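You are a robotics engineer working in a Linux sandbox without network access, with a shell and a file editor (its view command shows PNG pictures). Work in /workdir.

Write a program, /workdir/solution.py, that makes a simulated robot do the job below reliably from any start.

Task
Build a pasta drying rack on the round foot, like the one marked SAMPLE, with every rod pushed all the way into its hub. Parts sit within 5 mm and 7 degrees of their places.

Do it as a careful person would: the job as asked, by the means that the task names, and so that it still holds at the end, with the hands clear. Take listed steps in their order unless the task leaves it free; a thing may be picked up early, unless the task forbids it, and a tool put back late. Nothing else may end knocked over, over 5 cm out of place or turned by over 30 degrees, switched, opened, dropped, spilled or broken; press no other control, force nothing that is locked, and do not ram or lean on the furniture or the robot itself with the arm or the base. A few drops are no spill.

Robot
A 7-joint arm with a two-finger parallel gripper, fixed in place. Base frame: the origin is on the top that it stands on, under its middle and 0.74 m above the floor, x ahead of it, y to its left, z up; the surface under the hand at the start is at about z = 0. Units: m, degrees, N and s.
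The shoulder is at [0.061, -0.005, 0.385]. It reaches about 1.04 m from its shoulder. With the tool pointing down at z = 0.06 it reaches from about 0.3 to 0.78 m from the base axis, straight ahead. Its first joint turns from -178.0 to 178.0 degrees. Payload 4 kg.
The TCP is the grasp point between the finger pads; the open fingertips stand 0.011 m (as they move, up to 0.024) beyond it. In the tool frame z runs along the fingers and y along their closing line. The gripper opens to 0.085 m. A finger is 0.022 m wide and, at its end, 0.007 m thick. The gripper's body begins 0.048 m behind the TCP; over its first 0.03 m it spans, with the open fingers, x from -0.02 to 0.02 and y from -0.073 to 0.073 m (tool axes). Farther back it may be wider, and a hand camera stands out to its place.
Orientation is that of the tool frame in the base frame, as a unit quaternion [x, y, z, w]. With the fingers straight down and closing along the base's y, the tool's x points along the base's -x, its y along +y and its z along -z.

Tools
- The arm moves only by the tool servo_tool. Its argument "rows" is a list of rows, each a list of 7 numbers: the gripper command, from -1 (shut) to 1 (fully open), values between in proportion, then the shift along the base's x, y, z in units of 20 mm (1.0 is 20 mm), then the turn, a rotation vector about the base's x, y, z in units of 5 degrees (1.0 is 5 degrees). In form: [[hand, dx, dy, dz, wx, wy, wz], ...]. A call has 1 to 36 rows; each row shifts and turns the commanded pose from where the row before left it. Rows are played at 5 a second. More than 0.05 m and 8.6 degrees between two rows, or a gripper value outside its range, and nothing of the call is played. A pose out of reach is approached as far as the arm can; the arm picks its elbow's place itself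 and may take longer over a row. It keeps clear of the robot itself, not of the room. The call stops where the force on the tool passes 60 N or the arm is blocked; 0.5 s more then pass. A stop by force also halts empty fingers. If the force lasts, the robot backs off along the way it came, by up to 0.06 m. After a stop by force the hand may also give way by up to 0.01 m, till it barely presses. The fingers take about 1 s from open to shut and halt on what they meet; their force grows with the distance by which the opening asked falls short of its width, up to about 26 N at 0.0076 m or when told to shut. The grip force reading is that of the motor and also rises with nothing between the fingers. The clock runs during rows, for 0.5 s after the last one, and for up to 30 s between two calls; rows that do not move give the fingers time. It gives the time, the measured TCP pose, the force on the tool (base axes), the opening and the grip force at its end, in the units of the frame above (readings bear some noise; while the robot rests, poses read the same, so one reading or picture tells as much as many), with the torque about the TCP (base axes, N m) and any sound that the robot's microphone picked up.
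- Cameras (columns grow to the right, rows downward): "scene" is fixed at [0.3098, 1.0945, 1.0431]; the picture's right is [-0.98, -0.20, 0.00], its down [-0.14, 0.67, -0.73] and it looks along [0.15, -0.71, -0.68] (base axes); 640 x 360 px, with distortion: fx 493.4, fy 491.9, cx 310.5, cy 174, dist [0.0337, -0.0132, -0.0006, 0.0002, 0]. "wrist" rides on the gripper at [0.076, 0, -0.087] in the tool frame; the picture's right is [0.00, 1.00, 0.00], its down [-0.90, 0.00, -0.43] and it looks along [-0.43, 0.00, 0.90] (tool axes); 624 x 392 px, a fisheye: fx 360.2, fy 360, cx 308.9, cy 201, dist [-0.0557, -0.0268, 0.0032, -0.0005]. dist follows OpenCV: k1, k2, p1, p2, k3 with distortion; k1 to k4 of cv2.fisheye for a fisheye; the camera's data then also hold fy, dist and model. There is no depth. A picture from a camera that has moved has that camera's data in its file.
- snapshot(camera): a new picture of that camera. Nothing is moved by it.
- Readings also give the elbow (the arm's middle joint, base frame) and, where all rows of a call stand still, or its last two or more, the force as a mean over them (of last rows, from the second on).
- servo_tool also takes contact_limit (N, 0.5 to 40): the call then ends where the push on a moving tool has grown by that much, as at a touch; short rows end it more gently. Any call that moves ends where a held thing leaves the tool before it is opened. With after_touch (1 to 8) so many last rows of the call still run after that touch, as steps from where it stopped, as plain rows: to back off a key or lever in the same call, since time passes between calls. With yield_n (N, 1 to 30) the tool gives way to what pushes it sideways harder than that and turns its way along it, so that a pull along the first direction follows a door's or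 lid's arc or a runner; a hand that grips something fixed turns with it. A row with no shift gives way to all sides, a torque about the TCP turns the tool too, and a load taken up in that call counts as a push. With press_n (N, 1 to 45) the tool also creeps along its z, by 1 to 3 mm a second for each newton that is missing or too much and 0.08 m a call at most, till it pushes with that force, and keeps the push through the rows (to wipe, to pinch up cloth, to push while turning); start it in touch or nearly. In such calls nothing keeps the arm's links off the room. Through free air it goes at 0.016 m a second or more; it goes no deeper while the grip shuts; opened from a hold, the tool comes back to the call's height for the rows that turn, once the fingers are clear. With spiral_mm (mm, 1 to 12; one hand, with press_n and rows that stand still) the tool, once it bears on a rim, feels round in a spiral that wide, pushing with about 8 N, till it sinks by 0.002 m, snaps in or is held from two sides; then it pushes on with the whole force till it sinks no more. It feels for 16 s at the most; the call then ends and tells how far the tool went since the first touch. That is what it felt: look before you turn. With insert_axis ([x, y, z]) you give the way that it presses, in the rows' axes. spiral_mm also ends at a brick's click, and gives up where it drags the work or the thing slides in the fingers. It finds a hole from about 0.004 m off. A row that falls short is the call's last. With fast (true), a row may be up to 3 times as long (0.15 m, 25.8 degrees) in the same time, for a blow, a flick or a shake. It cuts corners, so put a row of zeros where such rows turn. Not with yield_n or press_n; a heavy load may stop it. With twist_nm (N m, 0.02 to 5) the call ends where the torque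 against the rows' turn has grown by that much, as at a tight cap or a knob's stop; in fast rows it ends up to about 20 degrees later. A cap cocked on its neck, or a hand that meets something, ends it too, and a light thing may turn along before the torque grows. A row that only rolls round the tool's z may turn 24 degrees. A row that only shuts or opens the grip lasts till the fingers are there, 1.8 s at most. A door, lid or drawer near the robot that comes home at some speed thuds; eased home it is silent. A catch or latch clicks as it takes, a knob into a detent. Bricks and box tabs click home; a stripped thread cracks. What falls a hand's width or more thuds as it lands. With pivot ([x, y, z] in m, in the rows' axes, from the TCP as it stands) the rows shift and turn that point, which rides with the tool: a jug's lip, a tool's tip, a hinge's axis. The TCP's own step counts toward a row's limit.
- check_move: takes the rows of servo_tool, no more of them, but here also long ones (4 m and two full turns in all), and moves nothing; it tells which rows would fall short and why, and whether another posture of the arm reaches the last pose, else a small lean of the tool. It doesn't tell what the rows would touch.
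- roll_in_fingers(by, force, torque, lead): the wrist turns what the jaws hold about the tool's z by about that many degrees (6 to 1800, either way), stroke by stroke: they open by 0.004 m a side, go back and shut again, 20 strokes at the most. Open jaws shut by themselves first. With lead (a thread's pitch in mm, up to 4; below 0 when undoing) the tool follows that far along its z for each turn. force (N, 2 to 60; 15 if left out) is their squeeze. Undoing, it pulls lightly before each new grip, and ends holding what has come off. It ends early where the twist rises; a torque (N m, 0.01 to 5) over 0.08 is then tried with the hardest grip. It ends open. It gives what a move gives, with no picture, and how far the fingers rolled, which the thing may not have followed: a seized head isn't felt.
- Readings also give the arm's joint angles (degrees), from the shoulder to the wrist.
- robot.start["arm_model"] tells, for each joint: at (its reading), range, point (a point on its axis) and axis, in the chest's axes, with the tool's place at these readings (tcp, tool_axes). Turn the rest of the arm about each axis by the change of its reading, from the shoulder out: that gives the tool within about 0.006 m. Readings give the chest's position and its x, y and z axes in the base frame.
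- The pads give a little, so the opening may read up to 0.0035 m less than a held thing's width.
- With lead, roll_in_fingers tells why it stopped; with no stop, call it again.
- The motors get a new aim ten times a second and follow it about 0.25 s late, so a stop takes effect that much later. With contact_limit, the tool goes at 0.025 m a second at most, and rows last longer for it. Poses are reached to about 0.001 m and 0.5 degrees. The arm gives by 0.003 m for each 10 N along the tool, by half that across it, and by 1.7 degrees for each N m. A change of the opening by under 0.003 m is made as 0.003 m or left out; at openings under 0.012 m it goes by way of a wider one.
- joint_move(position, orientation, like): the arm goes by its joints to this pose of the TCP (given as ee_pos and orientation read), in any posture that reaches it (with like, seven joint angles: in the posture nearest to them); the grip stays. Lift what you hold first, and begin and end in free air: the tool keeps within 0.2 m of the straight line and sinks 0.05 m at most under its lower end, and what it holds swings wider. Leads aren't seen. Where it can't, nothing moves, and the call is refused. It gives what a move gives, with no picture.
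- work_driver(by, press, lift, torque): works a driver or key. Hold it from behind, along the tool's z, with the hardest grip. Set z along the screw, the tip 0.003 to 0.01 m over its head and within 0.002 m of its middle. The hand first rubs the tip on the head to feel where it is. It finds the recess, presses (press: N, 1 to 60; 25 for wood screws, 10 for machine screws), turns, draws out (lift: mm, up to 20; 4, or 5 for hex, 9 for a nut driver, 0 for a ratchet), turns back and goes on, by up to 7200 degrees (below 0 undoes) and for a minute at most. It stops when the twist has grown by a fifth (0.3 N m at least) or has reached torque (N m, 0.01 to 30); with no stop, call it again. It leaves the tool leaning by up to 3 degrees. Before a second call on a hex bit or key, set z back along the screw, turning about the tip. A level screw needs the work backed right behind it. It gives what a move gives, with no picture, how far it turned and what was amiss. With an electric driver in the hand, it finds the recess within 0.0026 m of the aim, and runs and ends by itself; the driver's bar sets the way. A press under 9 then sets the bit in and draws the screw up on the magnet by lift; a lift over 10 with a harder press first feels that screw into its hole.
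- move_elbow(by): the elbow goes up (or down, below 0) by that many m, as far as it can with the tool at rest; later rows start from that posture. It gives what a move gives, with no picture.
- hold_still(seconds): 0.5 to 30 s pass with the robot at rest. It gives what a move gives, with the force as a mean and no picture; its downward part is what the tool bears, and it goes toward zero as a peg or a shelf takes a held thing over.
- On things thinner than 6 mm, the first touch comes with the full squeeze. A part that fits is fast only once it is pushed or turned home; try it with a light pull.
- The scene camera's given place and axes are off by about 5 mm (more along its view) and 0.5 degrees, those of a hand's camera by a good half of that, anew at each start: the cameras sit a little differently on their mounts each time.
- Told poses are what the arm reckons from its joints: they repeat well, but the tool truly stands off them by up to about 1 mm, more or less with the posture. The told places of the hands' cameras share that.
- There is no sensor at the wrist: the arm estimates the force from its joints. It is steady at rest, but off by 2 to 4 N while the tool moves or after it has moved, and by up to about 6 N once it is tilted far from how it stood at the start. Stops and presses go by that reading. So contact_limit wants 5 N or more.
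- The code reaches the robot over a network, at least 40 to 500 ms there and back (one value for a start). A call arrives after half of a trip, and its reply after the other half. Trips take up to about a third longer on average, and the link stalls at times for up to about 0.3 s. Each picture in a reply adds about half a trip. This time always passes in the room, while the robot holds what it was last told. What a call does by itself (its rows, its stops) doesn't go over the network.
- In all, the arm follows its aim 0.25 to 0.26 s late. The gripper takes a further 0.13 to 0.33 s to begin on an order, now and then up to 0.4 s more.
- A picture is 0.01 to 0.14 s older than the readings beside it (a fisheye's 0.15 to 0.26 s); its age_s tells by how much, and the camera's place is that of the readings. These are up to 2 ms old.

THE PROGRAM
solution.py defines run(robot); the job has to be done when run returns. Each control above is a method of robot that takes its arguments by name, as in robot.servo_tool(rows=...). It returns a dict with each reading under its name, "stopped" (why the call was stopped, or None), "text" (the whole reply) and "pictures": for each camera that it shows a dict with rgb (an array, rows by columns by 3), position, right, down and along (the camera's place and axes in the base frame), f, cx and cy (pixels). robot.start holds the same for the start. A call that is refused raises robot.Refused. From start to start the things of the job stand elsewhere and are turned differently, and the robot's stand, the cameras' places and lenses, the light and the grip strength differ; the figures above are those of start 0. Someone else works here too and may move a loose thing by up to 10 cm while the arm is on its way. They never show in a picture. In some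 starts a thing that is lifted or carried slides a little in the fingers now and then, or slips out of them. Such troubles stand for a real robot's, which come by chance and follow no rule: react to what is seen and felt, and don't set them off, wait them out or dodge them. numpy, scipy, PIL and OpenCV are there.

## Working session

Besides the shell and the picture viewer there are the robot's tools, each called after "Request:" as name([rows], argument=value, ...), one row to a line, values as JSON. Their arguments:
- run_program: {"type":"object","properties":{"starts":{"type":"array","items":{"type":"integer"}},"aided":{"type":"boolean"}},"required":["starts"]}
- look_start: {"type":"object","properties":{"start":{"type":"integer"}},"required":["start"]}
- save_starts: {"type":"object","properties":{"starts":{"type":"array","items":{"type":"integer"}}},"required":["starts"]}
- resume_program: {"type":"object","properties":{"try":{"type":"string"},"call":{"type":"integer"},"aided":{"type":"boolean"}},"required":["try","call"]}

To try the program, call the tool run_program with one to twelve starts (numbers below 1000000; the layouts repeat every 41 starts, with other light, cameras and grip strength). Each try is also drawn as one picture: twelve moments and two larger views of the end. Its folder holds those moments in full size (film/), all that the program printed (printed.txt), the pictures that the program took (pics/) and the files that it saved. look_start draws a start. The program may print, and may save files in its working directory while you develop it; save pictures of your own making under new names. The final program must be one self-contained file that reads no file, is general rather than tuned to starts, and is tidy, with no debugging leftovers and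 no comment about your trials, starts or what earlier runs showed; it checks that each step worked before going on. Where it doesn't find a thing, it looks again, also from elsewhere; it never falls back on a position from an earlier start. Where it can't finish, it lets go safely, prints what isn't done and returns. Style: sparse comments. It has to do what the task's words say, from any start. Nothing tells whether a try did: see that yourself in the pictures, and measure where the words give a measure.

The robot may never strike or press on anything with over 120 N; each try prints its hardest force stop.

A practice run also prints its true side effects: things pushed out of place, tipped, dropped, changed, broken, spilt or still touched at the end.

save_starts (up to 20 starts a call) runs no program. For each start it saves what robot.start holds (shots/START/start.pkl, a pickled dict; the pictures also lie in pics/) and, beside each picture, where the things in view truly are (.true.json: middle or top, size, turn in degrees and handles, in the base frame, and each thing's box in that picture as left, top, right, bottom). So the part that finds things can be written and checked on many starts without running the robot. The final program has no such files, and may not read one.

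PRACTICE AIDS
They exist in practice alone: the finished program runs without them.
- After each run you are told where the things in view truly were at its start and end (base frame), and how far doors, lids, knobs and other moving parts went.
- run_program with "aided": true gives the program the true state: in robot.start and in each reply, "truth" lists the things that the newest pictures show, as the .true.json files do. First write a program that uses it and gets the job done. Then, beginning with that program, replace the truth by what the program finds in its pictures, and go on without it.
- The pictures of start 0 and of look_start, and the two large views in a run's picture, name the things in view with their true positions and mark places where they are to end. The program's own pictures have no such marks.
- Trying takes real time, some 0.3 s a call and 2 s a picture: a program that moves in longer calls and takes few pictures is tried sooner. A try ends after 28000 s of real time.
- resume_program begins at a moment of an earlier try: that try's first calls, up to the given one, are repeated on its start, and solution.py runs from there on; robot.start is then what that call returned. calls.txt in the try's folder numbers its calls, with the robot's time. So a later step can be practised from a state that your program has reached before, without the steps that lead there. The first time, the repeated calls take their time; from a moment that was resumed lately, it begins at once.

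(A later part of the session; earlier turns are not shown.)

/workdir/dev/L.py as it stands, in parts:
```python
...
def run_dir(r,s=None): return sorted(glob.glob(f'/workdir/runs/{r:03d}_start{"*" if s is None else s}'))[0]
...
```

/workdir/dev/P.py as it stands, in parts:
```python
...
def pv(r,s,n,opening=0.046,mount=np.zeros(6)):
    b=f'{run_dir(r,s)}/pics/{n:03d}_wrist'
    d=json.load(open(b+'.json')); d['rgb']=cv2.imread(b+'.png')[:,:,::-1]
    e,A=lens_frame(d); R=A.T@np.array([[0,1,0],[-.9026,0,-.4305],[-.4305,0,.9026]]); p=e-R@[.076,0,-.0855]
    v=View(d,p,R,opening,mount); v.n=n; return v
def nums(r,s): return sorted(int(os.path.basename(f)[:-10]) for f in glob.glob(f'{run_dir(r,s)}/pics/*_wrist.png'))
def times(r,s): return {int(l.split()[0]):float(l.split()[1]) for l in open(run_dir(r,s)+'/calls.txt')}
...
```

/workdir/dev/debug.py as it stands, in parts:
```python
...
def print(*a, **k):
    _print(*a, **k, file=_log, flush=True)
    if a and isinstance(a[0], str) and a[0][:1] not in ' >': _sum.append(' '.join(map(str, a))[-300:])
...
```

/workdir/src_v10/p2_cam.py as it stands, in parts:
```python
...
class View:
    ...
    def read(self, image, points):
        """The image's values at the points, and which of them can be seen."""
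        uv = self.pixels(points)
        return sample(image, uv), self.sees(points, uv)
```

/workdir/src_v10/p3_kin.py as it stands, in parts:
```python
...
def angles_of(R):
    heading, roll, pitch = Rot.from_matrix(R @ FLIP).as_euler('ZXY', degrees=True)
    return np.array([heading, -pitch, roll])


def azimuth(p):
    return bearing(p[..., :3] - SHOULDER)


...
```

```bash
cd /workdir && cat src/p3_kin.py src/p4_arm.py; cat dev/P.py dev/build.sh
```

```text
# ---------------------------------------------------------------- reach and clearance

SHOULDER = np.array([0.06, 0., 0.385])
UPPER_ARM, FOREARM, HAND, EASY_REACH = 0.4208, 0.3143, 0.3095, 0.46
HAND_BALLS = np.array(
    [[0, 0, -z, 0.042] for z in (0.095, 0.13, 0.165, 0.2)] + [[0, 0, -0.25, 0.062], [0, 0, -0.31, 0.065]]
    + [[-0.043, 0, -0.105, 0.025], [0.078, 0, -0.1, 0.025], [0, 0, -0.06, 0.022]]
    + [b for k in (-1, 1) for b in ([0.062, k * 0.028, -0.155, 0.027], [0, k * 0.047, -0.058, 0.025])])
MAST = [-0.052, 0.182, 0.1, -0.052, 0.182, 1.0, 0.032]
STAND = [[0.06, 0, 0.1, 0.06, 0, 0.42, 0.048]] + [[x, -0.11, 0.087, x, 0.205, 0.087, 0.02] for x in (0.109, 0.07, 0.03)]


def frames(poses):
    s = np.asarray(poses, float)
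    angles = np.stack([s[..., 3], s[..., 5], -s[..., 4]], -1).reshape(-1, 3)
    return (Rot.from_euler('ZXY', angles, degrees=True).as_matrix() @ FLIP).reshape(s.shape[:-1] + (3, 3))


def angles_of(R):
    heading, roll, pitch = Rot.from_matrix(R @ FLIP).as_euler('ZXY', degrees=True)
    return np.array([heading, -pitch, roll])


def azimuth(p):
    return bearing(p[..., :3] - SHOULDER)


def poses_at(point, angles):
    poses = np.c_[np.broadcast_to(point, (len(angles), 3)), angles]
    poses[:, 3] = azimuth(poses) + wrap(poses[:, 3] - azimuth(poses))
    return poses


def moved(poses, by):
    poses = np.array(poses, float)
    poses[..., :3] += by
    return poses


def backed(poses, distance):
    return moved(poses, -distance * frames(poses)[..., 2])


def hand_balls(opening, load=()):
    y, z = opening / 2, tip_depth(opening)
    fingers = [[0, k * (y + dy), z - dz, r] for k in (-1, 1)
               for dy, dz, r in ((0.002, 0.009, 0.011), (0.005, 0.028, 0.013), (0.014, 0.05, 0.017))]
    return np.vstack([HAND_BALLS, fingers, np.reshape(load, (-1, 4))])


def posture(poses):
    """Elbow, wrist and strain (1 is a joint's limit) with the elbow up."""
    R = frames(poses)
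    x, z = R[..., 0], R[..., 2]
    wrist = poses[:, :3] - HAND * z
    v = wrist - SHOULDER
    out, span = unit(v * [1, 1, 0]), np.linalg.norm(v, axis=1)
    bent = np.arccos(np.clip((span ** 2 - UPPER_ARM ** 2 - FOREARM ** 2) / (2 * UPPER_ARM * FOREARM), -1, 1))
    lift = np.arctan2(flat(v), v[:, 2]) - np.arctan2(FOREARM * np.sin(bent), UPPER_ARM + FOREARM * np.cos(bent))
    elbow = SHOULDER + UPPER_ARM * (np.sin(lift)[:, None] * out + np.cos(lift)[:, None] * UP)
    fore = unit(wrist - elbow)
    nod = np.degrees(np.arctan2(dot(z, np.cross(np.cross(UP, out), fore)), dot(z, fore)))
    kink = np.degrees(np.arccos(np.clip(dot(z, fore), -1, 1)))
    turn = poses[:, 3] - azimuth(poses)
    twist = turn + wrap(np.degrees(np.arctan2(dot(np.cross(x, fore), z), dot(x, fore))) - turn)
    # The wrist may pass through its straight position only within the plane of the arm.
    nod = np.where((np.abs(dot(z, np.cross(UP, out))) < 0.05) & (nod > -30), np.maximum(nod, 9), nod)
    strain = np.max([(span - 0.66) / 0.068, (0.31 - span) / 0.052, (28 - nod) / 20, (kink - 95) / 18, (np.abs(twist) - 130) / 60,
                     (0.17 - flat(v)) / 0.06, (8 - np.degrees(lift)) / 20, 0 * span], 0)
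    return elbow, wrist, strain


def segment_gaps(points, bars):
    a, d = bars[:, :3], bars[:, 3:6] - bars[:, :3]
    length = dot(d, d) + 1e-12
    along = points @ d.T - dot(a, d)
    t = np.clip(along / length, 0, 1)
    square = dot(points, points)[..., None] - 2 * points @ a.T + dot(a, a) - 2 * t * along + t * t * length
    return np.sqrt(np.maximum(square, 0)) - bars[:, 6]


class Room:
    """Obstacles: bars (end, end, radius) and upright drums (x, y, radius, bottom, top)."""

    def __init__(self, bars=(), drums=()):
        self.bars = np.array([MAST] + list(bars) + STAND, float)
        self.drums = np.array([[0, 0, 9., -1., 0.]] + list(drums), float)

    def gaps(self, balls, bars=slice(None)):
        p, d = balls[..., :3], self.drums
        side = flat(p[..., None, :2] - d[:, :2]) - d[:, 2]
        over = np.maximum(d[:, 3] - p[..., 2:], p[..., 2:] - d[:, 4])
        drums = np.hypot(np.maximum(side, 0), np.maximum(over, 0)) + np.minimum(np.maximum(side, over), 0)
        return np.minimum(drums.min(-1), segment_gaps(p, self.bars[bars]).min(-1, initial=np.inf)) - balls[..., 3]

    def hand_gaps(self, poses, balls):
        hand = poses[:, None, :3] + balls[:, :3] @ frames(poses).transpose(0, 2, 1)
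        return self.gaps(np.dstack([hand, np.broadcast_to(balls[:, 3], hand.shape[:2])])).min(1)

    def check(self, poses, balls):
        """Clearance and strain of each pose."""
        elbow, wrist, strain = posture(poses)
        t = np.array([0, 0.25, 0.5, 0.75])[:, None]
        arm = np.hstack([elbow[:, None] + t * (end - elbow)[:, None] for end in (wrist, SHOULDER)])
        gaps = self.gaps(np.dstack([arm, np.full(arm.shape[:2], 0.052)]), slice(1, -len(STAND)))
        # The arm needs less room at the robot's own mast, which its elbow dodges by itself.
        gaps = np.minimum(gaps, segment_gaps(arm, self.bars[:1])[..., 0] - 0.04)
        return np.minimum(self.hand_gaps(poses, balls), gaps.min(1)), strain

    def cost(self, poses, balls):
        gap, strain = self.check(poses, balls)
        cost = 2 * strain ** 2 + 3 * np.clip(1 - gap / 0.035, 0, 1) ** 2
        return np.where((gap > 0.006) & (strain < 1), cost, np.inf)

    def route(self, start, goal, balls):
        """Legs of poses from start to goal that stay in reach and clear of everything."""
        with contextlib.suppress(NoWay):
            return self.legs(start, goal, balls, 0.04)
        for margin in (0.025, 0.012):
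            with contextlib.suppress(NoWay):
                return self.legs(start, goal, balls, margin)
            with contextlib.suppress(NoWay):
                up, down = (self.way_out(end, balls, margin - 0.003) for end in (start, goal))
                return [up] + self.legs(up[-1], down[-1], balls, margin) + [down[::-1]]
        raise NoWay('found no free way for the arm')

    def way_out(self, start, balls, margin):
        """A leg that leads from a tight place up into free air, found by growing a tree of small random steps."""
        step, rng = np.array([1.6, 0.012, 0.012, 5, 2.5, 2.5]), np.random.default_rng(0)
        nodes, parents = polar(start[None]) / step, np.zeros(1, int)
        gaps, strain = self.check(start[None], balls)
        limit = max(strain[0], 0.97)
        low, high = np.array([[azimuth(start) - 40, 0.25, 0.05, -150, -45, -45], [azimuth(start) + 40, 0.7, 0.6, 150, 45, 45]]) / step
        for _ in range(150):
            aims = rng.uniform(low, high, (200, 6))
            near = KDTree(nodes).query(aims)[1]
            new = nodes[near] + unit(unit(aims - nodes[near]) + 0.4 * rng.normal(size=aims.shape))
            gap, strain = self.check(cartesian(new * step), balls)
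            good = (gap > np.minimum(gaps[near], margin)) & (strain < limit)
            nodes, parents, gaps = np.vstack([nodes, new[good]]), np.r_[parents, near[good]], np.r_[gaps, gap[good]]
            for last in np.flatnonzero((nodes[:, 2] * step[2] > 0.42) & (gaps > 0.04)):
                path = [last]
                while path[0]:
                    path.insert(0, parents[path[0]])
                return cartesian(nodes[path] * step).repeat(2, axis=0)
        raise NoWay

    def legs(self, start, goal, balls, margin):
        """The shortest of many random ways with two corners that keeps the margin."""
        ends = np.array([start, goal])
        end_gap, end_strain = self.check(ends, balls)
        a, b = polar(ends)
        rng, n = np.random.default_rng(0), 1500
        vias = np.tile([a, a, b, b], (n, 1, 1))
        wild = rng.choice([0, 0.5, 1, 2], (n, 2, 1))
        vias[:, 1:3, :2] += wild * rng.normal(size=(n, 2, 2)) * [8, 0.05]
        vias[:, 1:3, 2] += rng.random((n, 2)) ** 0.7 * np.maximum(0.52 - vias[:, 1:3, 2], 0)
        vias[::2, 1:3, 2] = rng.uniform(max(a[2], b[2]), max(a[2], b[2], 0.52), (n // 2, 1))
        vias[:, 1:3, 3:] += (wild > 0.7) * rng.random((n, 2, 1)) * ([b - a, a - b] * np.ones(6))[:, 3:]
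        vias[:, 1:3, 5] *= rng.choice([0, 1], (n, 2))
        vias[0] = a, a, b, b
        order = np.argsort(steps(vias[:, :-1], vias[:, 1:]).sum(1), kind='stable')
        for way in vias[order[:500 if margin > 0.03 else n]]:
            legs = [cartesian(np.linspace(u, v, int(2 * k) + 2))
                    for u, v, k in zip(way, way[1:], steps(way[:-1], way[1:])) if k > 0]
            path = np.vstack([ends[:1]] + legs)
            away = np.linalg.norm(path[:, None, :3] - ends[:, :3], axis=2)
            need = np.minimum(margin, (end_gap + 0.1 * away).min(1)) - 0.004
            limit = np.maximum(0.97, (end_strain + 0.05 - 2 * away).max(1))
            if np.all(posture(path)[2] < limit) and np.all(self.check(path, balls)[0] > need):
                return [leg[1:] for leg in legs]
        raise NoWay


def polar(poses):
    az = azimuth(poses)
    return np.c_[az, flat(poses[:, :3] - SHOULDER), poses[:, 2], poses[:, 3] - az, poses[:, 4:]]


def cartesian(s):
    p = SHOULDER + toward(s[:, 0]) * s[:, 1:2]
    return np.c_[p[:, :2], s[:, 2], s[:, 3] + s[:, 0], s[:, 4:]]


def steps(u, v):
    """Rows needed between polar poses."""
    d = v - u
    arc = np.radians(d[..., 0]) * np.maximum(u[..., 1], v[..., 1])
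    shift = np.sqrt(arc ** 2 + d[..., 1] ** 2 + d[..., 2] ** 2)
    turn = np.sqrt((np.abs(d[..., 3]) + np.abs(d[..., 0]) / 2) ** 2 + d[..., 4] ** 2 + d[..., 5] ** 2)
    return np.hypot(shift / 0.04, np.maximum(turn, np.abs(d[..., 0] + d[..., 3])) / 7.5)


def obstacles(parts):
    """Bars and drums that stand for the parts."""
    bars, drums = [], []
    for part in parts:
        x, y, z = part.p
        if part.kind == 'rod':
            bars.append([*part.point(-0.076), *part.point(0.076), RADIUS['rod']])
        elif part.kind == 'cradle':
            top = part.p + grid([-0.095, 0.095], [0], [-0.05, 0.05]) @ part.R.T
            bars += [[*top[i], *top[i + 2], 0.008] for i in (0, 1)]
            bars += [[*at(top[i], 0.005), *at(top[j], 0.005), 0.007] for i, j in ((0, 1), (1, 3), (3, 2), (2, 0))]
        elif part.kind == 'sample':
            drums += [[x, y, 0.085, 0, 0.05], [x, y, 0.03, 0, 0.36], [x, y, 0.175, 0.18, 0.315]]
        elif part.axis[2] < 0.9:
            bars.append([*part.point(0.01), *part.point(HEIGHT[part.kind]), RADIUS[part.kind] + 0.004])
        else:
            drums.append([x, y, RADIUS[part.kind], z, z + HEIGHT[part.kind]])
            if part.kind in PEG_TURN:
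                drums.append([x, y, 0.011, z, z + HEIGHT[part.kind] + PEG_H])
    return bars, drums


# ---------------------------------------------------------------- grasps

PITCHES, ROLLS = np.arange(-45, 46, 7.5), np.arange(-40, 41, 10)
ROCKING = ((0.0004, 0.0017), (0.0002, 0.0025), (-0.0012, 0.0025), (0.0018, 0.0025))
BODY_WIDTH = {'post': 0.0276, 'hub': 0.055, 'knob': 0.0315, 'rod': 0.012}
HOVER, SIGHT, AWKWARD = 0.07, (-0.022, 0.058), 30.


def by_peg(part):
    return part.upright and part.kind in PEG_TURN


def cornerwise(part, headings):
    """Tells whether the fingers would pinch the part's peg by two corners, which only serves to move it aside."""
    return by_peg(part) & (np.abs(wrap(headings - part.yaw - PEG_TURN.get(part.kind, 0), 90)) > 22.5)


def grip_width(part):
    return 0.016 if by_peg(part) else BODY_WIDTH[part.kind]


def gape(width):
    """The opening with which the fingers go around something that wide."""
    return width + min(0.02, 1.2 * width)


def grasp_angles(part):
    if by_peg(part):
        return grid(part.yaw + PEG_TURN[part.kind] + np.arange(8) * 45, PITCHES, [0])
    if flat(part.axis) < 0.12:
        return grid(azimuth(part.p) + np.arange(0, 360, 30), np.r_[PITCHES, 52.5, 60], [0])
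    headings = bearing(part.axis) + np.array([0, 180])
    if part.kind == 'rod':
        return grid(headings, PITCHES[1:-1], [-20, -10, 0, 10, 20]) if part.cradled else grid(headings, PITCHES, [-5, 0, 5])
    angles = grid(headings, np.arange(-60, 61, 7.5), ROLLS)
    slant = np.abs(frames(poses_at(part.p, angles))[..., 2] @ part.axis)
    return angles[(slant < (0.8 if part.kind == 'post' else 1)) & (corner_drop(part, angles)[:, 0] < RADIUS[part.kind] - 0.0035)]


def corner_drop(part, angles):
    """How far the lowest corner of the open fingers is below the middle between their tips."""
    pitch, roll = np.radians(np.abs(angles[:, 1:2])), np.radians(np.abs(angles[:, 2:]))
    return 0.011 * np.sin(pitch) * np.cos(roll) + (gape(grip_width(part)) / 2 + 0.007) * np.sin(roll)


def grasps(part, angles):
    """Poses that take a standing part by its peg, if it has one, and else by its body."""
    steep, corner = np.cos(np.radians(angles[:, 1:])).prod(1, keepdims=True), corner_drop(part, angles)
    point, inset = part.middle, 0.011 + 0 * steep
    if by_peg(part):
        point = part.point(HEIGHT[part.kind]) + (0.0015 + corner + 0.011 * steep) * UP
    elif part.kind == 'rod':
        point = part.point(part.off_middle * np.sign(toward(angles[:, 0]) @ part.axis)[:, None])
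        inset = np.minimum(((0.0125 if part.cradled else 0.0048) - corner) / steep, 0.0104)
    elif not part.upright:
        inset = np.minimum((RADIUS[part.kind] - 0.002 - corner) / steep, 0.008)
    return backed(poses_at(point, angles), tip_depth(grip_width(part)) - inset)


def in_hand(part, pose, p, R):
    """A part in the tool's frame, once the fingers have shut on it and squared it."""
    if part.upright:
        held = Part.standing(part.kind, part.p, pose[3] - PEG_TURN.get(part.kind, 0) - 45 * cornerwise(part, pose[3]))
    else:
        sense = np.sign(toward(pose[3]) @ part.axis)
        tilt = np.degrees(np.arctan2(flat(part.axis), part.axis[2] * (sense if part.kind == 'rod' else 1)))
        held = Part.lying(part.kind, part.p, pose[3] + 180 * (sense < 0 and part.kind != 'rod'), tilt)
        held.p = part.middle - MIDDLE[part.kind] * held.axis
    held = held.seen_from(p, R)
    held.p[1] = 0
    return held


def placings(held, point, angles):
    """Poses that put the held part's origin at the point."""
    poses = poses_at(point, angles)
    return moved(poses, -frames(poses) @ held.p)


def level_pitch(held):
    """The pitch at which a held rod is level, or any other held part upright."""
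    x, _, z = held.axis
    return np.degrees(np.arctan2(z, x) if held.kind == 'rod' else np.arctan2(x, -z))


def resting_pitch(held):
    """The pitch for setting a held part down, and its tilt then: upright if the hand can, else lying."""
    pitch = level_pitch(held)
    if held.kind == 'rod':
        return pitch, 90
    return (pitch, 0) if abs(pitch) < 66 else (pitch - 90 * np.sign(pitch), 90)


def set_poses(spot, headings, held):
    pitch, tilt = resting_pitch(held)
    height = Part.resting(held.kind, spot, 0, tilt).middle[2]
    return placings(Part(held.kind, held.middle), at(spot, height), grid(headings, [pitch], [0]))


def table_poses(spots, held):
    return np.vstack([set_poses(spot, azimuth(spot) + np.arange(0, 360, 20), held) for spot in spots])


def lean_cost(poses):
    return (poses[:, 4] ** 2 + poses[:, 5] ** 2) / 900


def seat_on(below, kind):
    return Part.standing(kind, below.p + HEIGHT[below.kind] * UP, below.yaw + PEG_TURN[below.kind])


def spoke(hub, hole):
    """The place of a rod that is all the way in a hole; its axis points at the hub."""
    direction = hub.yaw + 90 * hole
    return Part.lying('rod', hub.p + HOLE_Z * UP + (HOLE_END + ROD_HALF) * toward(direction), direction + 180)


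def entry_costs(rod, leans, room):
    """The cost of putting a rod into its place with each pitch and roll."""
    poses = grasps(rod, np.c_[np.full(len(leans), bearing(rod.axis)), leans])
    way = [poses, moved(poses, -0.034 * rod.axis), moved(poses, -SIGHT[0] * rod.axis + SIGHT[1] * UP), backed(poses, HOVER)]
    cost = room.cost(np.vstack(way), hand_balls(gape(BODY_WIDTH['rod']))).reshape(len(way), -1)
    return cost.max(0) + leans[:, 1] ** 2 / 1500


# ---------------------------------------------------------------- the arm

class Arm:
    """Moves the hand and keeps track of the pose that it was last told."""

    def __init__(self, robot):
        self.robot = robot
        self.read(robot.start)
        self.opening = 0. if self.reading['finger_force'] > 8 else min(self.width, 0.085)
        self.pose = np.r_[self.p, azimuth(self.p) + self.reading['joint angles'][6], 0, 0]
        self.settle()

    def read(self, reading):
        self.reading = reading
        self.p = np.array(reading['ee_pos'], float)
        self.R = Rot.from_quat(reading['orientation']).as_matrix()
        self.width = reading['grip_width']

    def loaded(self):
        return np.linalg.norm(self.reading['force']) > 12

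    def settle(self):
        self.pose = np.r_[self.p, self.pose[3:] + wrap(angles_of(self.R) - self.pose[3:])]
        self.aim_p, self.aim_R = self.p.copy(), self.R.copy()

    def play(self, poses, rest=0, **options):
        """Plays one row for each pose; tells whether the hand got to the last."""
        poses = np.vstack([poses] + [poses[-1]] * rest)
        poses[:, 3] = self.pose[3] + wrap(np.diff(poses[:, 3], prepend=self.pose[3])).cumsum()
        p = np.vstack([self.aim_p, poses[:, :3]])
        R = np.concatenate([[self.aim_R], frames(poses)])
        turns = Rot.from_matrix(R[1:] @ R[:-1].transpose(0, 2, 1)).as_rotvec(degrees=True)
        hand = np.full(len(poses), np.clip(self.opening / 0.0425 - 1, -1, 1))
        rows = np.c_[hand, np.diff(p, axis=0) / 0.02, turns / 5].round(6)
        for i in range(0, len(rows), 36):
            self.read(self.robot.servo_tool(rows=rows[i:i + 36].tolist(), **options))
            k = min(i + 36, len(rows))
            self.pose, self.aim_p, self.aim_R = poses[k - 1], p[k], R[k]
            miss = Rot.from_matrix(self.R @ R[k].T).as_rotvec(degrees=True)
            if self.reading['stopped'] or np.linalg.norm(self.p - p[k]) > 0.012 or np.linalg.norm(miss) > 3:
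                # An arm that only gives under a load keeps its aim.
                if self.reading['stopped'] or not self.loaded():
                    self.settle()
                return False
        if rest and not options:
            self.aim_p = self.aim_p + 0.3 * (self.p - self.aim_p)
            self.aim_R = spin(0.3 * miss) @ self.aim_R
        return True

    def line(self, goal, step=0.02, rest=0, **options):
        goal = np.array(goal, float)
        goal[3] = self.pose[3] + wrap(goal[3] - self.pose[3])
        d = goal - self.pose
        n = int(max(np.linalg.norm(d[:3]) / step, np.abs(d[3:]).sum() / 6)) + 1
        return self.play(np.linspace(self.pose, goal, n + 1)[1:], rest, **options)

    def follow(self, legs):
        """Plays a route in stages, between which the elbow is kept from swinging out."""
        poses = np.vstack([np.vstack([leg[::-2][::-1], leg[-1]]) for leg in legs] or [self.pose])
        stages = np.array_split(poses, len(poses) // 16 + 1)
        for stage in stages:
            arrived = self.play(stage, rest=int(stage is stages[-1]))
            self.raise_elbow()
            if not arrived:
                return False
        return True

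    def grip(self, opening):
        self.opening = opening
        hand = float(np.clip(opening / 0.0425 - 1, -1, 1))
        self.read(self.robot.servo_tool(rows=[[hand, 0, 0, 0, 0, 0, 0]]))
        return self.width

    def raise_elbow(self):
        sag = posture(self.pose[None])[0][0, 2] - self.reading['elbow'][2]
        if sag > 0.012 and not self.reading['stopped']:
            self.read(self.robot.move_elbow(by=float(min(sag, 0.1))))

    def wound_up(self):
        return abs(self.reading['joint angles'][2]) > 75

    def unwind(self):
        """Brings the shoulder's joints back to their usual posture, with the hand where it is."""
        q = self.reading['joint angles']
        like = [float(azimuth(self.p)), abs(q[1]), 0., q[3], 0., q[5], q[6]]
        with contextlib.suppress(self.robot.Refused):
            self.read(self.robot.joint_move(position=self.reading['ee_pos'], orientation=self.reading['orientation'], like=like))
            self.settle()
exec(open('/workdir/dev/L.py').read())
def pv(r,s,n,opening=0.046,mount=np.zeros(6)):
    b=f'{run_dir(r,s)}/pics/{n:03d}_wrist'
    d=json.load(open(b+'.json')); d['rgb']=cv2.imread(b+'.png')[:,:,::-1]
    e,A=lens_frame(d); R=A.T@np.array([[0,1,0],[-.9026,0,-.4305],[-.4305,0,.9026]]); p=e-R@[.076,0,-.0855]
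    v=View(d,p,R,opening,mount); v.n=n; return v
def nums(r,s): return sorted(int(os.path.basename(f)[:-10]) for f in glob.glob(f'{run_dir(r,s)}/pics/*_wrist.png'))
def times(r,s): return {int(l.split()[0]):float(l.split()[1]) for l in open(run_dir(r,s)+'/calls.txt')}
def show(r,s,ns,cols=3,scale=1):
    ims=[]
    for n in ns:
        im=cv2.imread(f'{run_dir(r,s)}/pics/{n:03d}_wrist.png'); im=cv2.resize(im,None,fx=scale,fy=scale,interpolation=cv2.INTER_AREA); cv2.putText(im,str(n),(5,20),0,.6,(255,255,0),2); ims.append(im)
    tile(ims,cols)
cd /workdir; export LC_ALL=C; cat src/p1_base.py src/p2_cam.py src/p2b_find.py src/p2c_fit.py src/p3_kin.py src/p4_arm.py src/p5_job.py > solution.py
[ "$1" = final ] || cat dev/debug.py $2 >> solution.py
python -c "import ast;ast.parse(open('solution.py').read())"; wc -l solution.py
```

```bash
cd /workdir && sed -n 288,300p src/p5_job.py; cat dev/L.py; ls; ls -d */*065* 2>/dev/null | head -20
```

```text
        mm, degrees = {'post': (4, 2.6), 'rod': (3 + self.setbacks,) * 2}.get(part.kind, (2, 2.6))
        if np.linalg.norm(found.point(end) - part.point(end)) < mm / 1000 and found.axis @ part.axis > np.cos(np.radians(degrees)):
            found = measure(part, [view], [0.003, 0.0005, 0], [0.3, 0.3 if end else 1, 0.5], view.R, pads)[1]
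        else:
            self.slid = True
        if end:
            found = Part('rod', found.point(end_shift(found, [view], found.axis)), found.R)
        if quality > 0.55:
            self.held = found.seen_from(view.p, view.R)
        return quality > 0.55

    def pick(self, part, costs):
        """Shuts the fingers on a part with the grasp that suits costs(angles)."""
import glob,pickle,os,sys,time,json
for f in 'p1_base p2_cam p2b_find p2c_fit p3_kin p4_arm p5_job'.split(): exec(compile(open(f'/workdir/src/{f}.py').read(),f,'exec'))
np.set_printoptions(precision=4,suppress=True,linewidth=200)
def load(f,mount=None):
    d=pickle.load(open(f,'rb')); v=View(d,d['p'],d['R'],d['w'],d.get('mount',np.zeros(6)) if mount is None else mount); v.d=d
    v.parts={g:[Part(*q[1:]) for q in d.get('parts',[]) if q[0]==g] for g in ('fixed','loose','stack','spokes')}
    v.held=d.get('held') and Part(*d['held']); return v
def run_dir(r,s=None): return sorted(glob.glob(f'/workdir/runs/{r:03d}_start{"*" if s is None else s}'))[0]
def lv(r,s,n): return load(f'{run_dir(r,s)}/v{n}.pkl')
DIRS=sorted(d for d in glob.glob('/workdir/runs/01[56]_start*') if os.path.exists(d+'/rod.pkl'))
def tile(ims,cols,out='/workdir/pics/a.png'):
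    h=max(i.shape[0] for i in ims);w=max(i.shape[1] for i in ims)
    ims=[np.pad(i if i.ndim==3 else np.dstack([i]*3),((0,h-i.shape[0]),(0,w-i.shape[1]),(0,0))) for i in ims]
    while len(ims)%cols: ims.append(ims[0]*0)
    cv2.imwrite(out,np.vstack([np.hstack(ims[k:k+cols]) for k in range(0,len(ims),cols)]))
def zoom(v,P,half=80,s=4,gamma=1):
    u=v.pixels(np.asarray(P,float)) if len(P)==3 else P; x0,y0=int(u[0]-half),int(u[1]-half)
    M=np.array([[s,0,-x0*s+(s-1)/2],[0,s,-y0*s+(s-1)/2]],float)
    im=cv2.warpAffine((255*(v.rgb[:,:,::-1]/255)**gamma).astype(np.uint8),M,(int(2*half*s),int(2*half*s)),flags=cv2.INTER_CUBIC)
    def dots(Q,col=(0,0,255),r=1):
        for q in v.pixels(Q)@M[:,:2].T+M[:,2]: cv2.circle(im,tuple((q*16).astype(int).tolist()),int(r*16),col,-1,cv2.LINE_AA,4)
    return im,dots
def overlay(v,parts,c=(312,196),half=196,s=1.3):
    im,dots=zoom(v,c,half,s)
    for q,col in zip(parts,itertools.cycle([(0,0,255),(255,0,0),(255,0,255)])):
        P=q.p+outline(q.kind,(v.eye-q.p)@q.R)[0]@q.R.T
        dots(P[v.sees(P,v.pixels(P))],col,1.2)
    return im
def fixpose(v,v0):
    e,A=lens_frame(v.lens); v.R=A.T@np.array([[0,1,0],[-.9026,0,-.4305],[-.4305,0,.9026]]); v.p=e-v.R@[.076,0,-.0855]; return v
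dev
mont.py
moves0.txt
peek.py
peek2.py
pics
runs
shots
solution.py
solution_060.bak
solution_063.bak
solution_065.bak
src
src_v1
src_v10
src_v2
src_v3
src_v4
src_v5
src_v6
src_v7
src_v8
src_v9
start0
zoom.py
runs/065_start120
runs/065_start121
runs/065_start122
runs/065_start123
runs/065_start131
runs/065_start132
runs/065_start141
runs/065_start143
runs/065_start150
runs/065_start152
runs/065_start156
runs/065_start191
```

```bash
cd /workdir && cat runs/065_start141/printed.txt; ls runs/065_start141; head -c 1500 runs/065_start141/calls.txt; grep -n -i "stop\|block" runs/065_start141/calls.txt | grep -v contact | head -20; echo; cat runs/065_start121/printed.txt
```

```text
Setback: the arm ran into something.
Setback: the arm ran into something.
The rack is built.
calls.txt
film
film.png
pics
printed.txt
solution.py
1 1.5 s servo_tool
2 6.4 s servo_tool
3 7.3 s snapshot
4 8.5 s servo_tool
5 9.6 s servo_tool
6 11.5 s servo_tool
7 12.3 s snapshot
8 13.9 s servo_tool
9 14.8 s snapshot
10 17.5 s servo_tool
11 18.3 s snapshot
12 23.7 s servo_tool
13 27.1 s servo_tool
14 28.0 s snapshot
15 31.9 s servo_tool
16 32.7 s snapshot
17 36.8 s servo_tool
18 37.6 s snapshot
19 41.9 s servo_tool
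20 42.7 s snapshot
21 45.4 s servo_tool
22 46.2 s snapshot
23 56.7 s servo_tool
24 57.6 s snapshot
25 61.0 s servo_tool
26 62.5 s move_elbow
27 63.4 s snapshot
28 66.0 s servo_tool
29 67.7 s move_elbow
30 68.5 s snapshot
31 70.7 s servo_tool
32 71.6 s snapshot
33 75.7 s servo_tool
34 76.5 s snapshot
35 80.6 s servo_tool
36 82.5 s move_elbow
37 83.4 s snapshot
38 85.7 s servo_tool
39 86.6 s snapshot
40 90.4 s servo_tool
41 91.2 s snapshot
42 96.7 s servo_tool
43 99.4 s servo_tool
44 100.2 s snapshot
45 103.5 s servo_tool
46 104.4 s snapshot
47 107.1 s servo_tool
48 108.0 s snapshot
49 111.9 s servo_tool
50 112.7 s snapshot
51 116.8 s servo_tool
52 117.7 s snapshot
53 121.2 s servo_tool
54 122.0 s snapshot
55 124.1 s servo_tool
56 126.5 s servo_tool
57 128.2 s servo_tool
58 129.7 s servo_tool
59 131.3 s servo_tool
60 133.2 s servo_tool
61 134.1 s snapshot
62 138.4 s servo_tool
63 139.2 s snapshot
64 141.3 s servo_tool
65 143.8 s servo_tool
66 145.4 s servo_tool
67 146.9 s servo_tool
68 148.7 s servo_tool
69 149.6 s snapshot
70 153.7 s servo_tool
71 154.5 s snapshot
72 156.4 s servo_tool
73 158.0 s servo_tool
74 16
Setback: the rod is not seen properly in the fingers.
Setback: a rod was not found.
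Setback: a rod was not found.
Setback: a rod did not go into its hole.
Setback: a rod did not go into its hole.
Setback: a rod did not go into its hole.
Setback: the rod slid in the fingers.
Setback: a rod did not go into its hole.
Setback: a rod did not go into its hole.
Setback: a rod did not go into its hole.
Setback: a rod did not go into its hole.
Setback: a rod did not go into its hole.
Setback: a rod did not go into its hole.
Setback: a rod did not go into its hole.
Setback: the rod slipped out of the fingers.
Giving up: too many setbacks.
Not in place: a rod of hub 1, hub, a rod of hub 2, a rod of hub 2, a rod of hub 2, a rod of hub 2, hub, a rod of hub 3, a rod of hub 3, a rod of hub 3, a rod of hub 3, knob.
```

```bash
cd /workdir && cat > /tmp/a.py <<'E'
exec(open('/workdir/dev/P.py').read())
r,s=65,141
T=times(r,s); calls={int(l.split()[0]):l.split()[3] for l in open(run_dir(r,s)+'/calls.txt')}
prev=0
for n in nums(r,s):
    v=pv(r,s,n); a=angles_of(v.R)
    print(n,v.p.round(3),a.round(0),'az',round(azimuth(v.p)))
print(len(calls))
E
python /tmp/a.py | awk '{printf "%s; ", $0} NR%3==0{print ""}' | sed 's/  */ /g' | head -120; ls runs/065_start141/pics | head -20
```

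```text
0 [0.057 0.456 0.325] [180. 0. -0.] az 90; 4 [0.075 0.465 0.469] [89. 23. 0.] az 88; 9 [0.076 0.465 0.47 ] [88. 23. -0.] az 88; 
11 [0.076 0.465 0.47 ] [88. 23. -0.] az 88; 14 [0.254 0.423 0.47 ] [66. 23. 0.] az 65; 18 [ 0.42 -0.173 0.47 ] [-26. 10. -0.] az -26; 
21 [0.508 0.034 0.47 ] [ 4. 20. -0.] az 4; 23 [0.513 0.31 0.47 ] [34. 40. -0.] az 34; 26 [0.114 0.547 0.47 ] [84. 40. 0.] az 84; 
29 [0.076 0.45 0.47 ] [88. 20. 0.] az 88; 32 [0.329 0.386 0.145] [55. 0. 0.] az 55; 36 [0.29 0.369 0.26 ] [115. 0. -10.] az 58; 
40 [0.325 0.385 0.24 ] [145. 0. -0.] az 55; 42 [0.326 0.385 0.12 ] [145. 0. 0.] az 55; 45 [0.313 0.393 0.119] [ 55. -0. -10.] az 57; 
49 [0.325 0.384 0.12 ] [-35. -0. 0.] az 55; 51 [0.325 0.384 0.24 ] [-35. -0. 0.] az 55; 54 [0.326 0.385 0.24 ] [55. 0. -0.] az 55; 
58 [0.549 0.145 0.16 ] [ 17. -10. 0.] az 17; 61 [0.471 0.208 0.27 ] [27. -0. 0.] az 27; 63 [0.302 0.196 0.166] [39. 0. -0.] az 39; 
66 [0.353 0.572 0.163] [65. 0. 10.] az 63; 68 [0.058 0.419 0.166] [90. 0. 0.] az 90; 71 [0.327 0.385 0.12 ] [46. -0. 0.] az 55; 
79 [0.327 0.385 0.12 ] [44. -0. 0.] az 55; 82 [0.468 0.208 0.246] [45. 0. 0.] az 27; 89 [0.468 0.208 0.251] [47. -0. 0.] az 27; 
91 [0.29 0.35 0.245] [45. -0. -0.] az 57; 101 [0.327 0.384 0.27 ] [45. 0. 0.] az 55; 103 [0.312 0.195 0.143] [ 5. -7. 0.] az 38; 
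111 [0.307 0.195 0.148] [ 5. -7. -0.] az 38; 113 [0.314 0.337 0.293] [75. -7. -0.] az 53; 122 [0.33 0.395 0.318] [75. -7. 0.] az 56; 
125 [0.514 0.398 0.103] [ 48. 0. -10.] az 41; 131 [0.518 0.392 0.108] [ 49. -0. -10.] az 41; 136 [0.356 0.422 0.277] [-136. -0. 20.] az 55; 
141 [0.382 0.445 0.218] [-136. -0. 20.] az 54; 143 [0.371 0.434 0.22 ] [-136. -1. 20.] az 54; 149 [0.357 0.454 0.283] [-135. 1. 20.] az 57; 
154 [0.53 0.368 0.102] [ 48. 7. -10.] az 38; 160 [0.539 0.368 0.109] [ 49. 8. -10.] az 38; 164 [0.293 0.35 0.277] [44. 8. -0.] az 56; 
168 [0.268 0.327 0.219] [44. 8. -0.] az 58; 171 [0.278 0.338 0.221] [44. 7. 0.] az 57; 176 [0.269 0.328 0.288] [44. 9. 0.] az 58; 
178 [0.264 0.324 0.358] [108. -0. -0.] az 58; 181 [0.264 0.324 0.357] [ 8. -0. 0.] az 58; 184 [0.554 0.348 0.103] [ 48. 8. -10.] az 35; 
191 [0.564 0.346 0.109] [ 49. 7. -10.] az 34; 195 [0.292 0.42 0.278] [-46. 8. -0.] az 61; 200 [0.268 0.445 0.22 ] [-46. 8. -0.] az 65; 
202 [0.28 0.434 0.221] [-46. 6. -0.] az 63; 207 [0.27 0.443 0.287] [-46. 9. 0.] az 65; 211 [0.266 0.448 0.358] [115. -0. 0.] az 65; 
213 [0.266 0.448 0.358] [15. -0. 0.] az 65; 216 [0.193 0.609 0.103] [63. -0. 10.] az 78; 223 [0.186 0.611 0.109] [62. -0. 10.] az 78; 
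227 [0.359 0.353 0.278] [134. 0. 0.] az 50; 232 [0.384 0.327 0.22 ] [134. 0. -0.] az 45; 234 [0.373 0.339 0.221] [134. -1. -0.] az 47; 
239 [0.375 0.335 0.289] [134. 2. -0.] az 47; 241 [0.326 0.385 0.4 ] [105. -0. 0.] az 55; 244 [0.326 0.385 0.401] [ 5. -0. 0.] az 55; 
247 [0.265 0.448 0.357] [115. 0. -0.] az 65; 249 [0.266 0.449 0.358] [16. 0. 0.] az 65; 251 [0.337 0.581 0.141] [34. -0. -0.] az 65; 
258 [0.337 0.581 0.147] [32. -0. -0.] az 65; 261 [0.34 0.337 0.337] [104. 0. -0.] az 50; 270 [0.327 0.384 0.363] [104. 0. -0.] az 55; 
273 [0.585 0.334 0.102] [ 48. 0. -10.] az 32; 279 [0.59 0.329 0.108] [ 49. -0. -10.] az 32; 284 [0.341 0.43 0.324] [-106. 0. -10.] az 57; 
288 [0.351 0.463 0.265] [-106. -0. -10.] az 58; 290 [0.348 0.449 0.267] [-106. -1. -10.] az 57; 295 [0.36 0.449 0.333] [-106. 2. -10.] az 56; 
299 [0.16 0.614 0.103] [63. 8. 10.] az 81; 305 [0.155 0.622 0.109] [62. 8. 10.] az 81; 308 [0.315 0.339 0.325] [74. 7. 0.] az 53; 
313 [0.305 0.305 0.267] [74. 7. 0.] az 51; 315 [0.308 0.32 0.267] [74. 7. -0.] az 52; 320 [0.305 0.308 0.334] [74. 9. 0.] az 52; 
322 [0.302 0.301 0.404] [101. -0. -0.] az 51; 324 [0.302 0.301 0.403] [1. 0. 0.] az 51; 327 [0.601 0.304 0.103] [ 48. 7. -10.] az 29; 
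334 [0.612 0.305 0.109] [ 49. 8. -10.] az 29; 337 [0.28 0.399 0.325] [-15. 8. -0.] az 61; 341 [0.248 0.407 0.267] [-16. 8. -0.] az 65; 
343 [0.262 0.404 0.268] [-16. 6. 0.] az 63; 349 [0.25 0.407 0.335] [-16. 9. 0.] az 65; 352 [0.242 0.409 0.403] [116. 0. 0.] az 66; 
354 [0.243 0.409 0.403] [16. 0. -0.] az 66; 357 [0.131 0.628 0.103] [63. 7. 10.] az 84; 364 [0.126 0.636 0.109] [62. 7. 10.] az 84; 
369 [0.373 0.374 0.323] [164. 8. 0.] az 50; 373 [0.406 0.363 0.266] [164. 8. 0.] az 46; 375 [0.392 0.367 0.267] [164. 7. -0.] az 48; 
381 [0.405 0.364 0.334] [164. 9. -0.] az 47; 383 [0.411 0.362 0.404] [96. 0. 0.] az 46; 385 [0.411 0.362 0.404] [-4. 0. 0.] az 46; 
388 [0.327 0.385 0.447] [105. 0. -0.] az 55; 390 [0.327 0.385 0.447] [ 6. -0. 0.] az 55; 392 [0.238 0.391 0.415] [25. -0. 0.] az 66; 
395 [0.327 0.386 0.447] [105. -0. -0.] az 55; 398 [0.327 0.386 0.447] [ 5. 0. -0.] az 55; 401 [0.057 0.429 0.143] [102. -7. 0.] az 90; 
407 [0.058 0.423 0.148] [104. -8. 0.] az 90; 410 [0.36 0.351 0.384] [134. -7. -0.] az 49; 419 [0.319 0.394 0.409] [134. -7. 0.] az 57; 
422 [0.637 0.273 0.102] [48. 8. 0.] az 25; 428 [0.641 0.28 0.108] [49. 8. 0.] az 26; 434 [0.313 0.433 0.368] [-76. 8. -0.] az 60; 
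439 [0.306 0.467 0.31 ] [-76. 8. -0.] az 62; 441 [0.31 0.452 0.311] [-76. 7. 0.] az 61; 446 [0.306 0.465 0.377] [-76. 9. 0.] az 62; 
449 [0.306 0.47 0.449] [113. 0. 0.] az 62; 451 [0.306 0.47 0.449] [13. -0. 0.] az 62; 454 [0.104 0.642 0.103] [63. 8. 10.] az 86; 
461 [0.098 0.652 0.109] [62. 8. 10.] az 87; 464 [0.34 0.34 0.37] [104. 7. 0.] az 50; 468 [0.348 0.306 0.312] [104. 8. 0.] az 47; 
470 [0.343 0.321 0.313] [104. 7. -0.] az 49; 475 [0.347 0.308 0.381] [104. 9. 0.] az 47; 477 [0.348 0.3 0.45 ] [96. 0. 0.] az 46; 
479 [0.348 0.3 0.45 ] [-4. -0. 0.] az 46; 483 [0.074 0.658 0.103] [63. 8. 10.] az 89; 489 [0.071 0.667 0.109] [62. 8. 10.] az 89; 
492 [0.281 0.373 0.371] [14. 7. -0.] az 59; 496 [0.247 0.365 0.313] [14. 7. -0.] az 63; 498 [0.262 0.368 0.314] [14. 7. 0.] az 61; 
503 [0.249 0.366 0.381] [14. 9. 0.] az 63; 505 [0.241 0.364 0.45 ] [113. 0. -0.] az 64; 508 [0.241 0.364 0.449] [13. -0. -0.] az 64; 
511 [0.046 0.672 0.102] [63. 7. 10.] az 91; 517 [0.04 0.683 0.108] [62. 7. 10.] az 92; 523 [0.373 0.398 0.37 ] [-166. 7. 0.] az 52; 
527 [0.407 0.406 0.312] [-166. 8. 0.] az 50; 529 [0.392 0.402 0.313] [-166. 6. -0.] az 50; 535 [0.404 0.405 0.38 ] [-166. 9. 0.] az 50; 
537 [0.412 0.407 0.45 ] [99. 0. 0.] az 49; 539 [0.411 0.406 0.45 ] [-1. 0. 0.] az 49; 542 [0.327 0.385 0.493] [105. 0. -0.] az 55; 
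544 [0.327 0.384 0.493] [5. 0. 0.] az 55; 547 [0.537 0.143 0.102] [17. -8. -0.] az 17; 553 [0.531 0.141 0.107] [17. -8. -0.] az 17; 
556 [0.36 0.35 0.39] [135. -8. -0.] az 49; 640 [0.325 0.386 0.345] [167. -8. -0.] az 56; 645 [0.315 0.388 0.414] [166. -7. 1.] az 57; 
652 [0.316 0.389 0.416] [167. -7. 0.] az 57; 654 [0.334 0.354 0.532] [106. 10. 0.] az 52; 656 [0.328 0.353 0.532] [ 5. -0. 10.] az 53; 
702 [0.334 0.356 0.532] [105. 10. 0.] az 52; 704 [0.329 0.354 0.532] [ 5. 0. 10.] az 53; 644; 
000_scene.json
000_scene.png
000_wrist.json
000_wrist.png
004_wrist.json
004_wrist.png
009_wrist.json
009_wrist.png
011_wrist.json
011_wrist.png
014_wrist.json
014_wrist.png
018_wrist.json
018_wrist.png
021_wrist.json
021_wrist.png
023_wrist.json
023_wrist.png
026_wrist.json
026_wrist.png
```

```bash
cd /workdir && tail -60 runs/065_start141/calls.txt | tr '\n' ';'; ls runs/065_start141/pics | tail -20; ls runs/065_start141/film; head -14 runs/065_start141/calls.txt | tr '\n' ';'
```

```text
585 1208.5 s servo_tool;586 1210.2 s servo_tool;587 1211.0 s snapshot;588 1213.5 s servo_tool;589 1214.7 s servo_tool;590 1216.2 s servo_tool;591 1222.5 s servo_tool;592 1224.0 s servo_tool;593 1226.0 s servo_tool;594 1226.9 s snapshot;595 1230.2 s servo_tool;596 1231.0 s snapshot;597 1235.2 s servo_tool;598 1236.1 s snapshot;599 1241.9 s servo_tool;600 1244.0 s servo_tool;601 1245.6 s servo_tool;602 1247.1 s servo_tool;603 1248.7 s servo_tool;604 1252.0 s servo_tool;605 1255.1 s servo_tool;606 1257.2 s servo_tool;607 1259.0 s servo_tool;608 1260.5 s servo_tool;609 1262.1 s servo_tool;610 1266.9 s servo_tool;611 1270.3 s servo_tool;612 1273.8 s servo_tool;613 1275.9 s servo_tool;614 1277.6 s servo_tool;615 1279.1 s servo_tool;616 1280.8 s servo_tool;617 1284.2 s servo_tool;618 1287.5 s servo_tool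;619 1289.5 s servo_tool;620 1291.2 s servo_tool;621 1292.8 s servo_tool;622 1294.5 s servo_tool;623 1297.8 s servo_tool;624 1300.9 s servo_tool;625 1302.9 s servo_tool;626 1304.6 s servo_tool;627 1306.3 s servo_tool;628 1307.9 s servo_tool;629 1311.0 s servo_tool;630 1314.2 s servo_tool;631 1316.3 s servo_tool;632 1318.0 s servo_tool;633 1319.6 s servo_tool;634 1321.3 s servo_tool;635 1324.3 s servo_tool;636 1327.3 s servo_tool;637 1329.4 s servo_tool;638 1331.1 s servo_tool;639 1332.8 s servo_tool;640 1334.4 s servo_tool;641 1338.5 s servo_tool;642 1339.4 s snapshot;643 1343.6 s servo_tool;644 1344.6 s snapshot;547_wrist.json
547_wrist.png
553_wrist.json
553_wrist.png
556_wrist.json
556_wrist.png
640_wrist.json
640_wrist.png
645_wrist.json
645_wrist.png
652_wrist.json
652_wrist.png
654_wrist.json
654_wrist.png
656_wrist.json
656_wrist.png
702_wrist.json
702_wrist.png
704_wrist.json
704_wrist.png
00_0s.png
01_38s.png
02_97s.png
03_147s.png
04_208s.png
05_329s.png
06_456s.png
07_702s.png
08_824s.png
09_966s.png
10_1189s.png
11_1345s.png
1 1.5 s servo_tool;2 6.4 s servo_tool;3 7.3 s snapshot;4 8.5 s servo_tool;5 9.6 s servo_tool;6 11.5 s servo_tool;7 12.3 s snapshot;8 13.9 s servo_tool;9 14.8 s snapshot;10 17.5 s servo_tool;11 18.3 s snapshot;12 23.7 s servo_tool;13 27.1 s servo_tool;14 28.0 s snapshot;
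```

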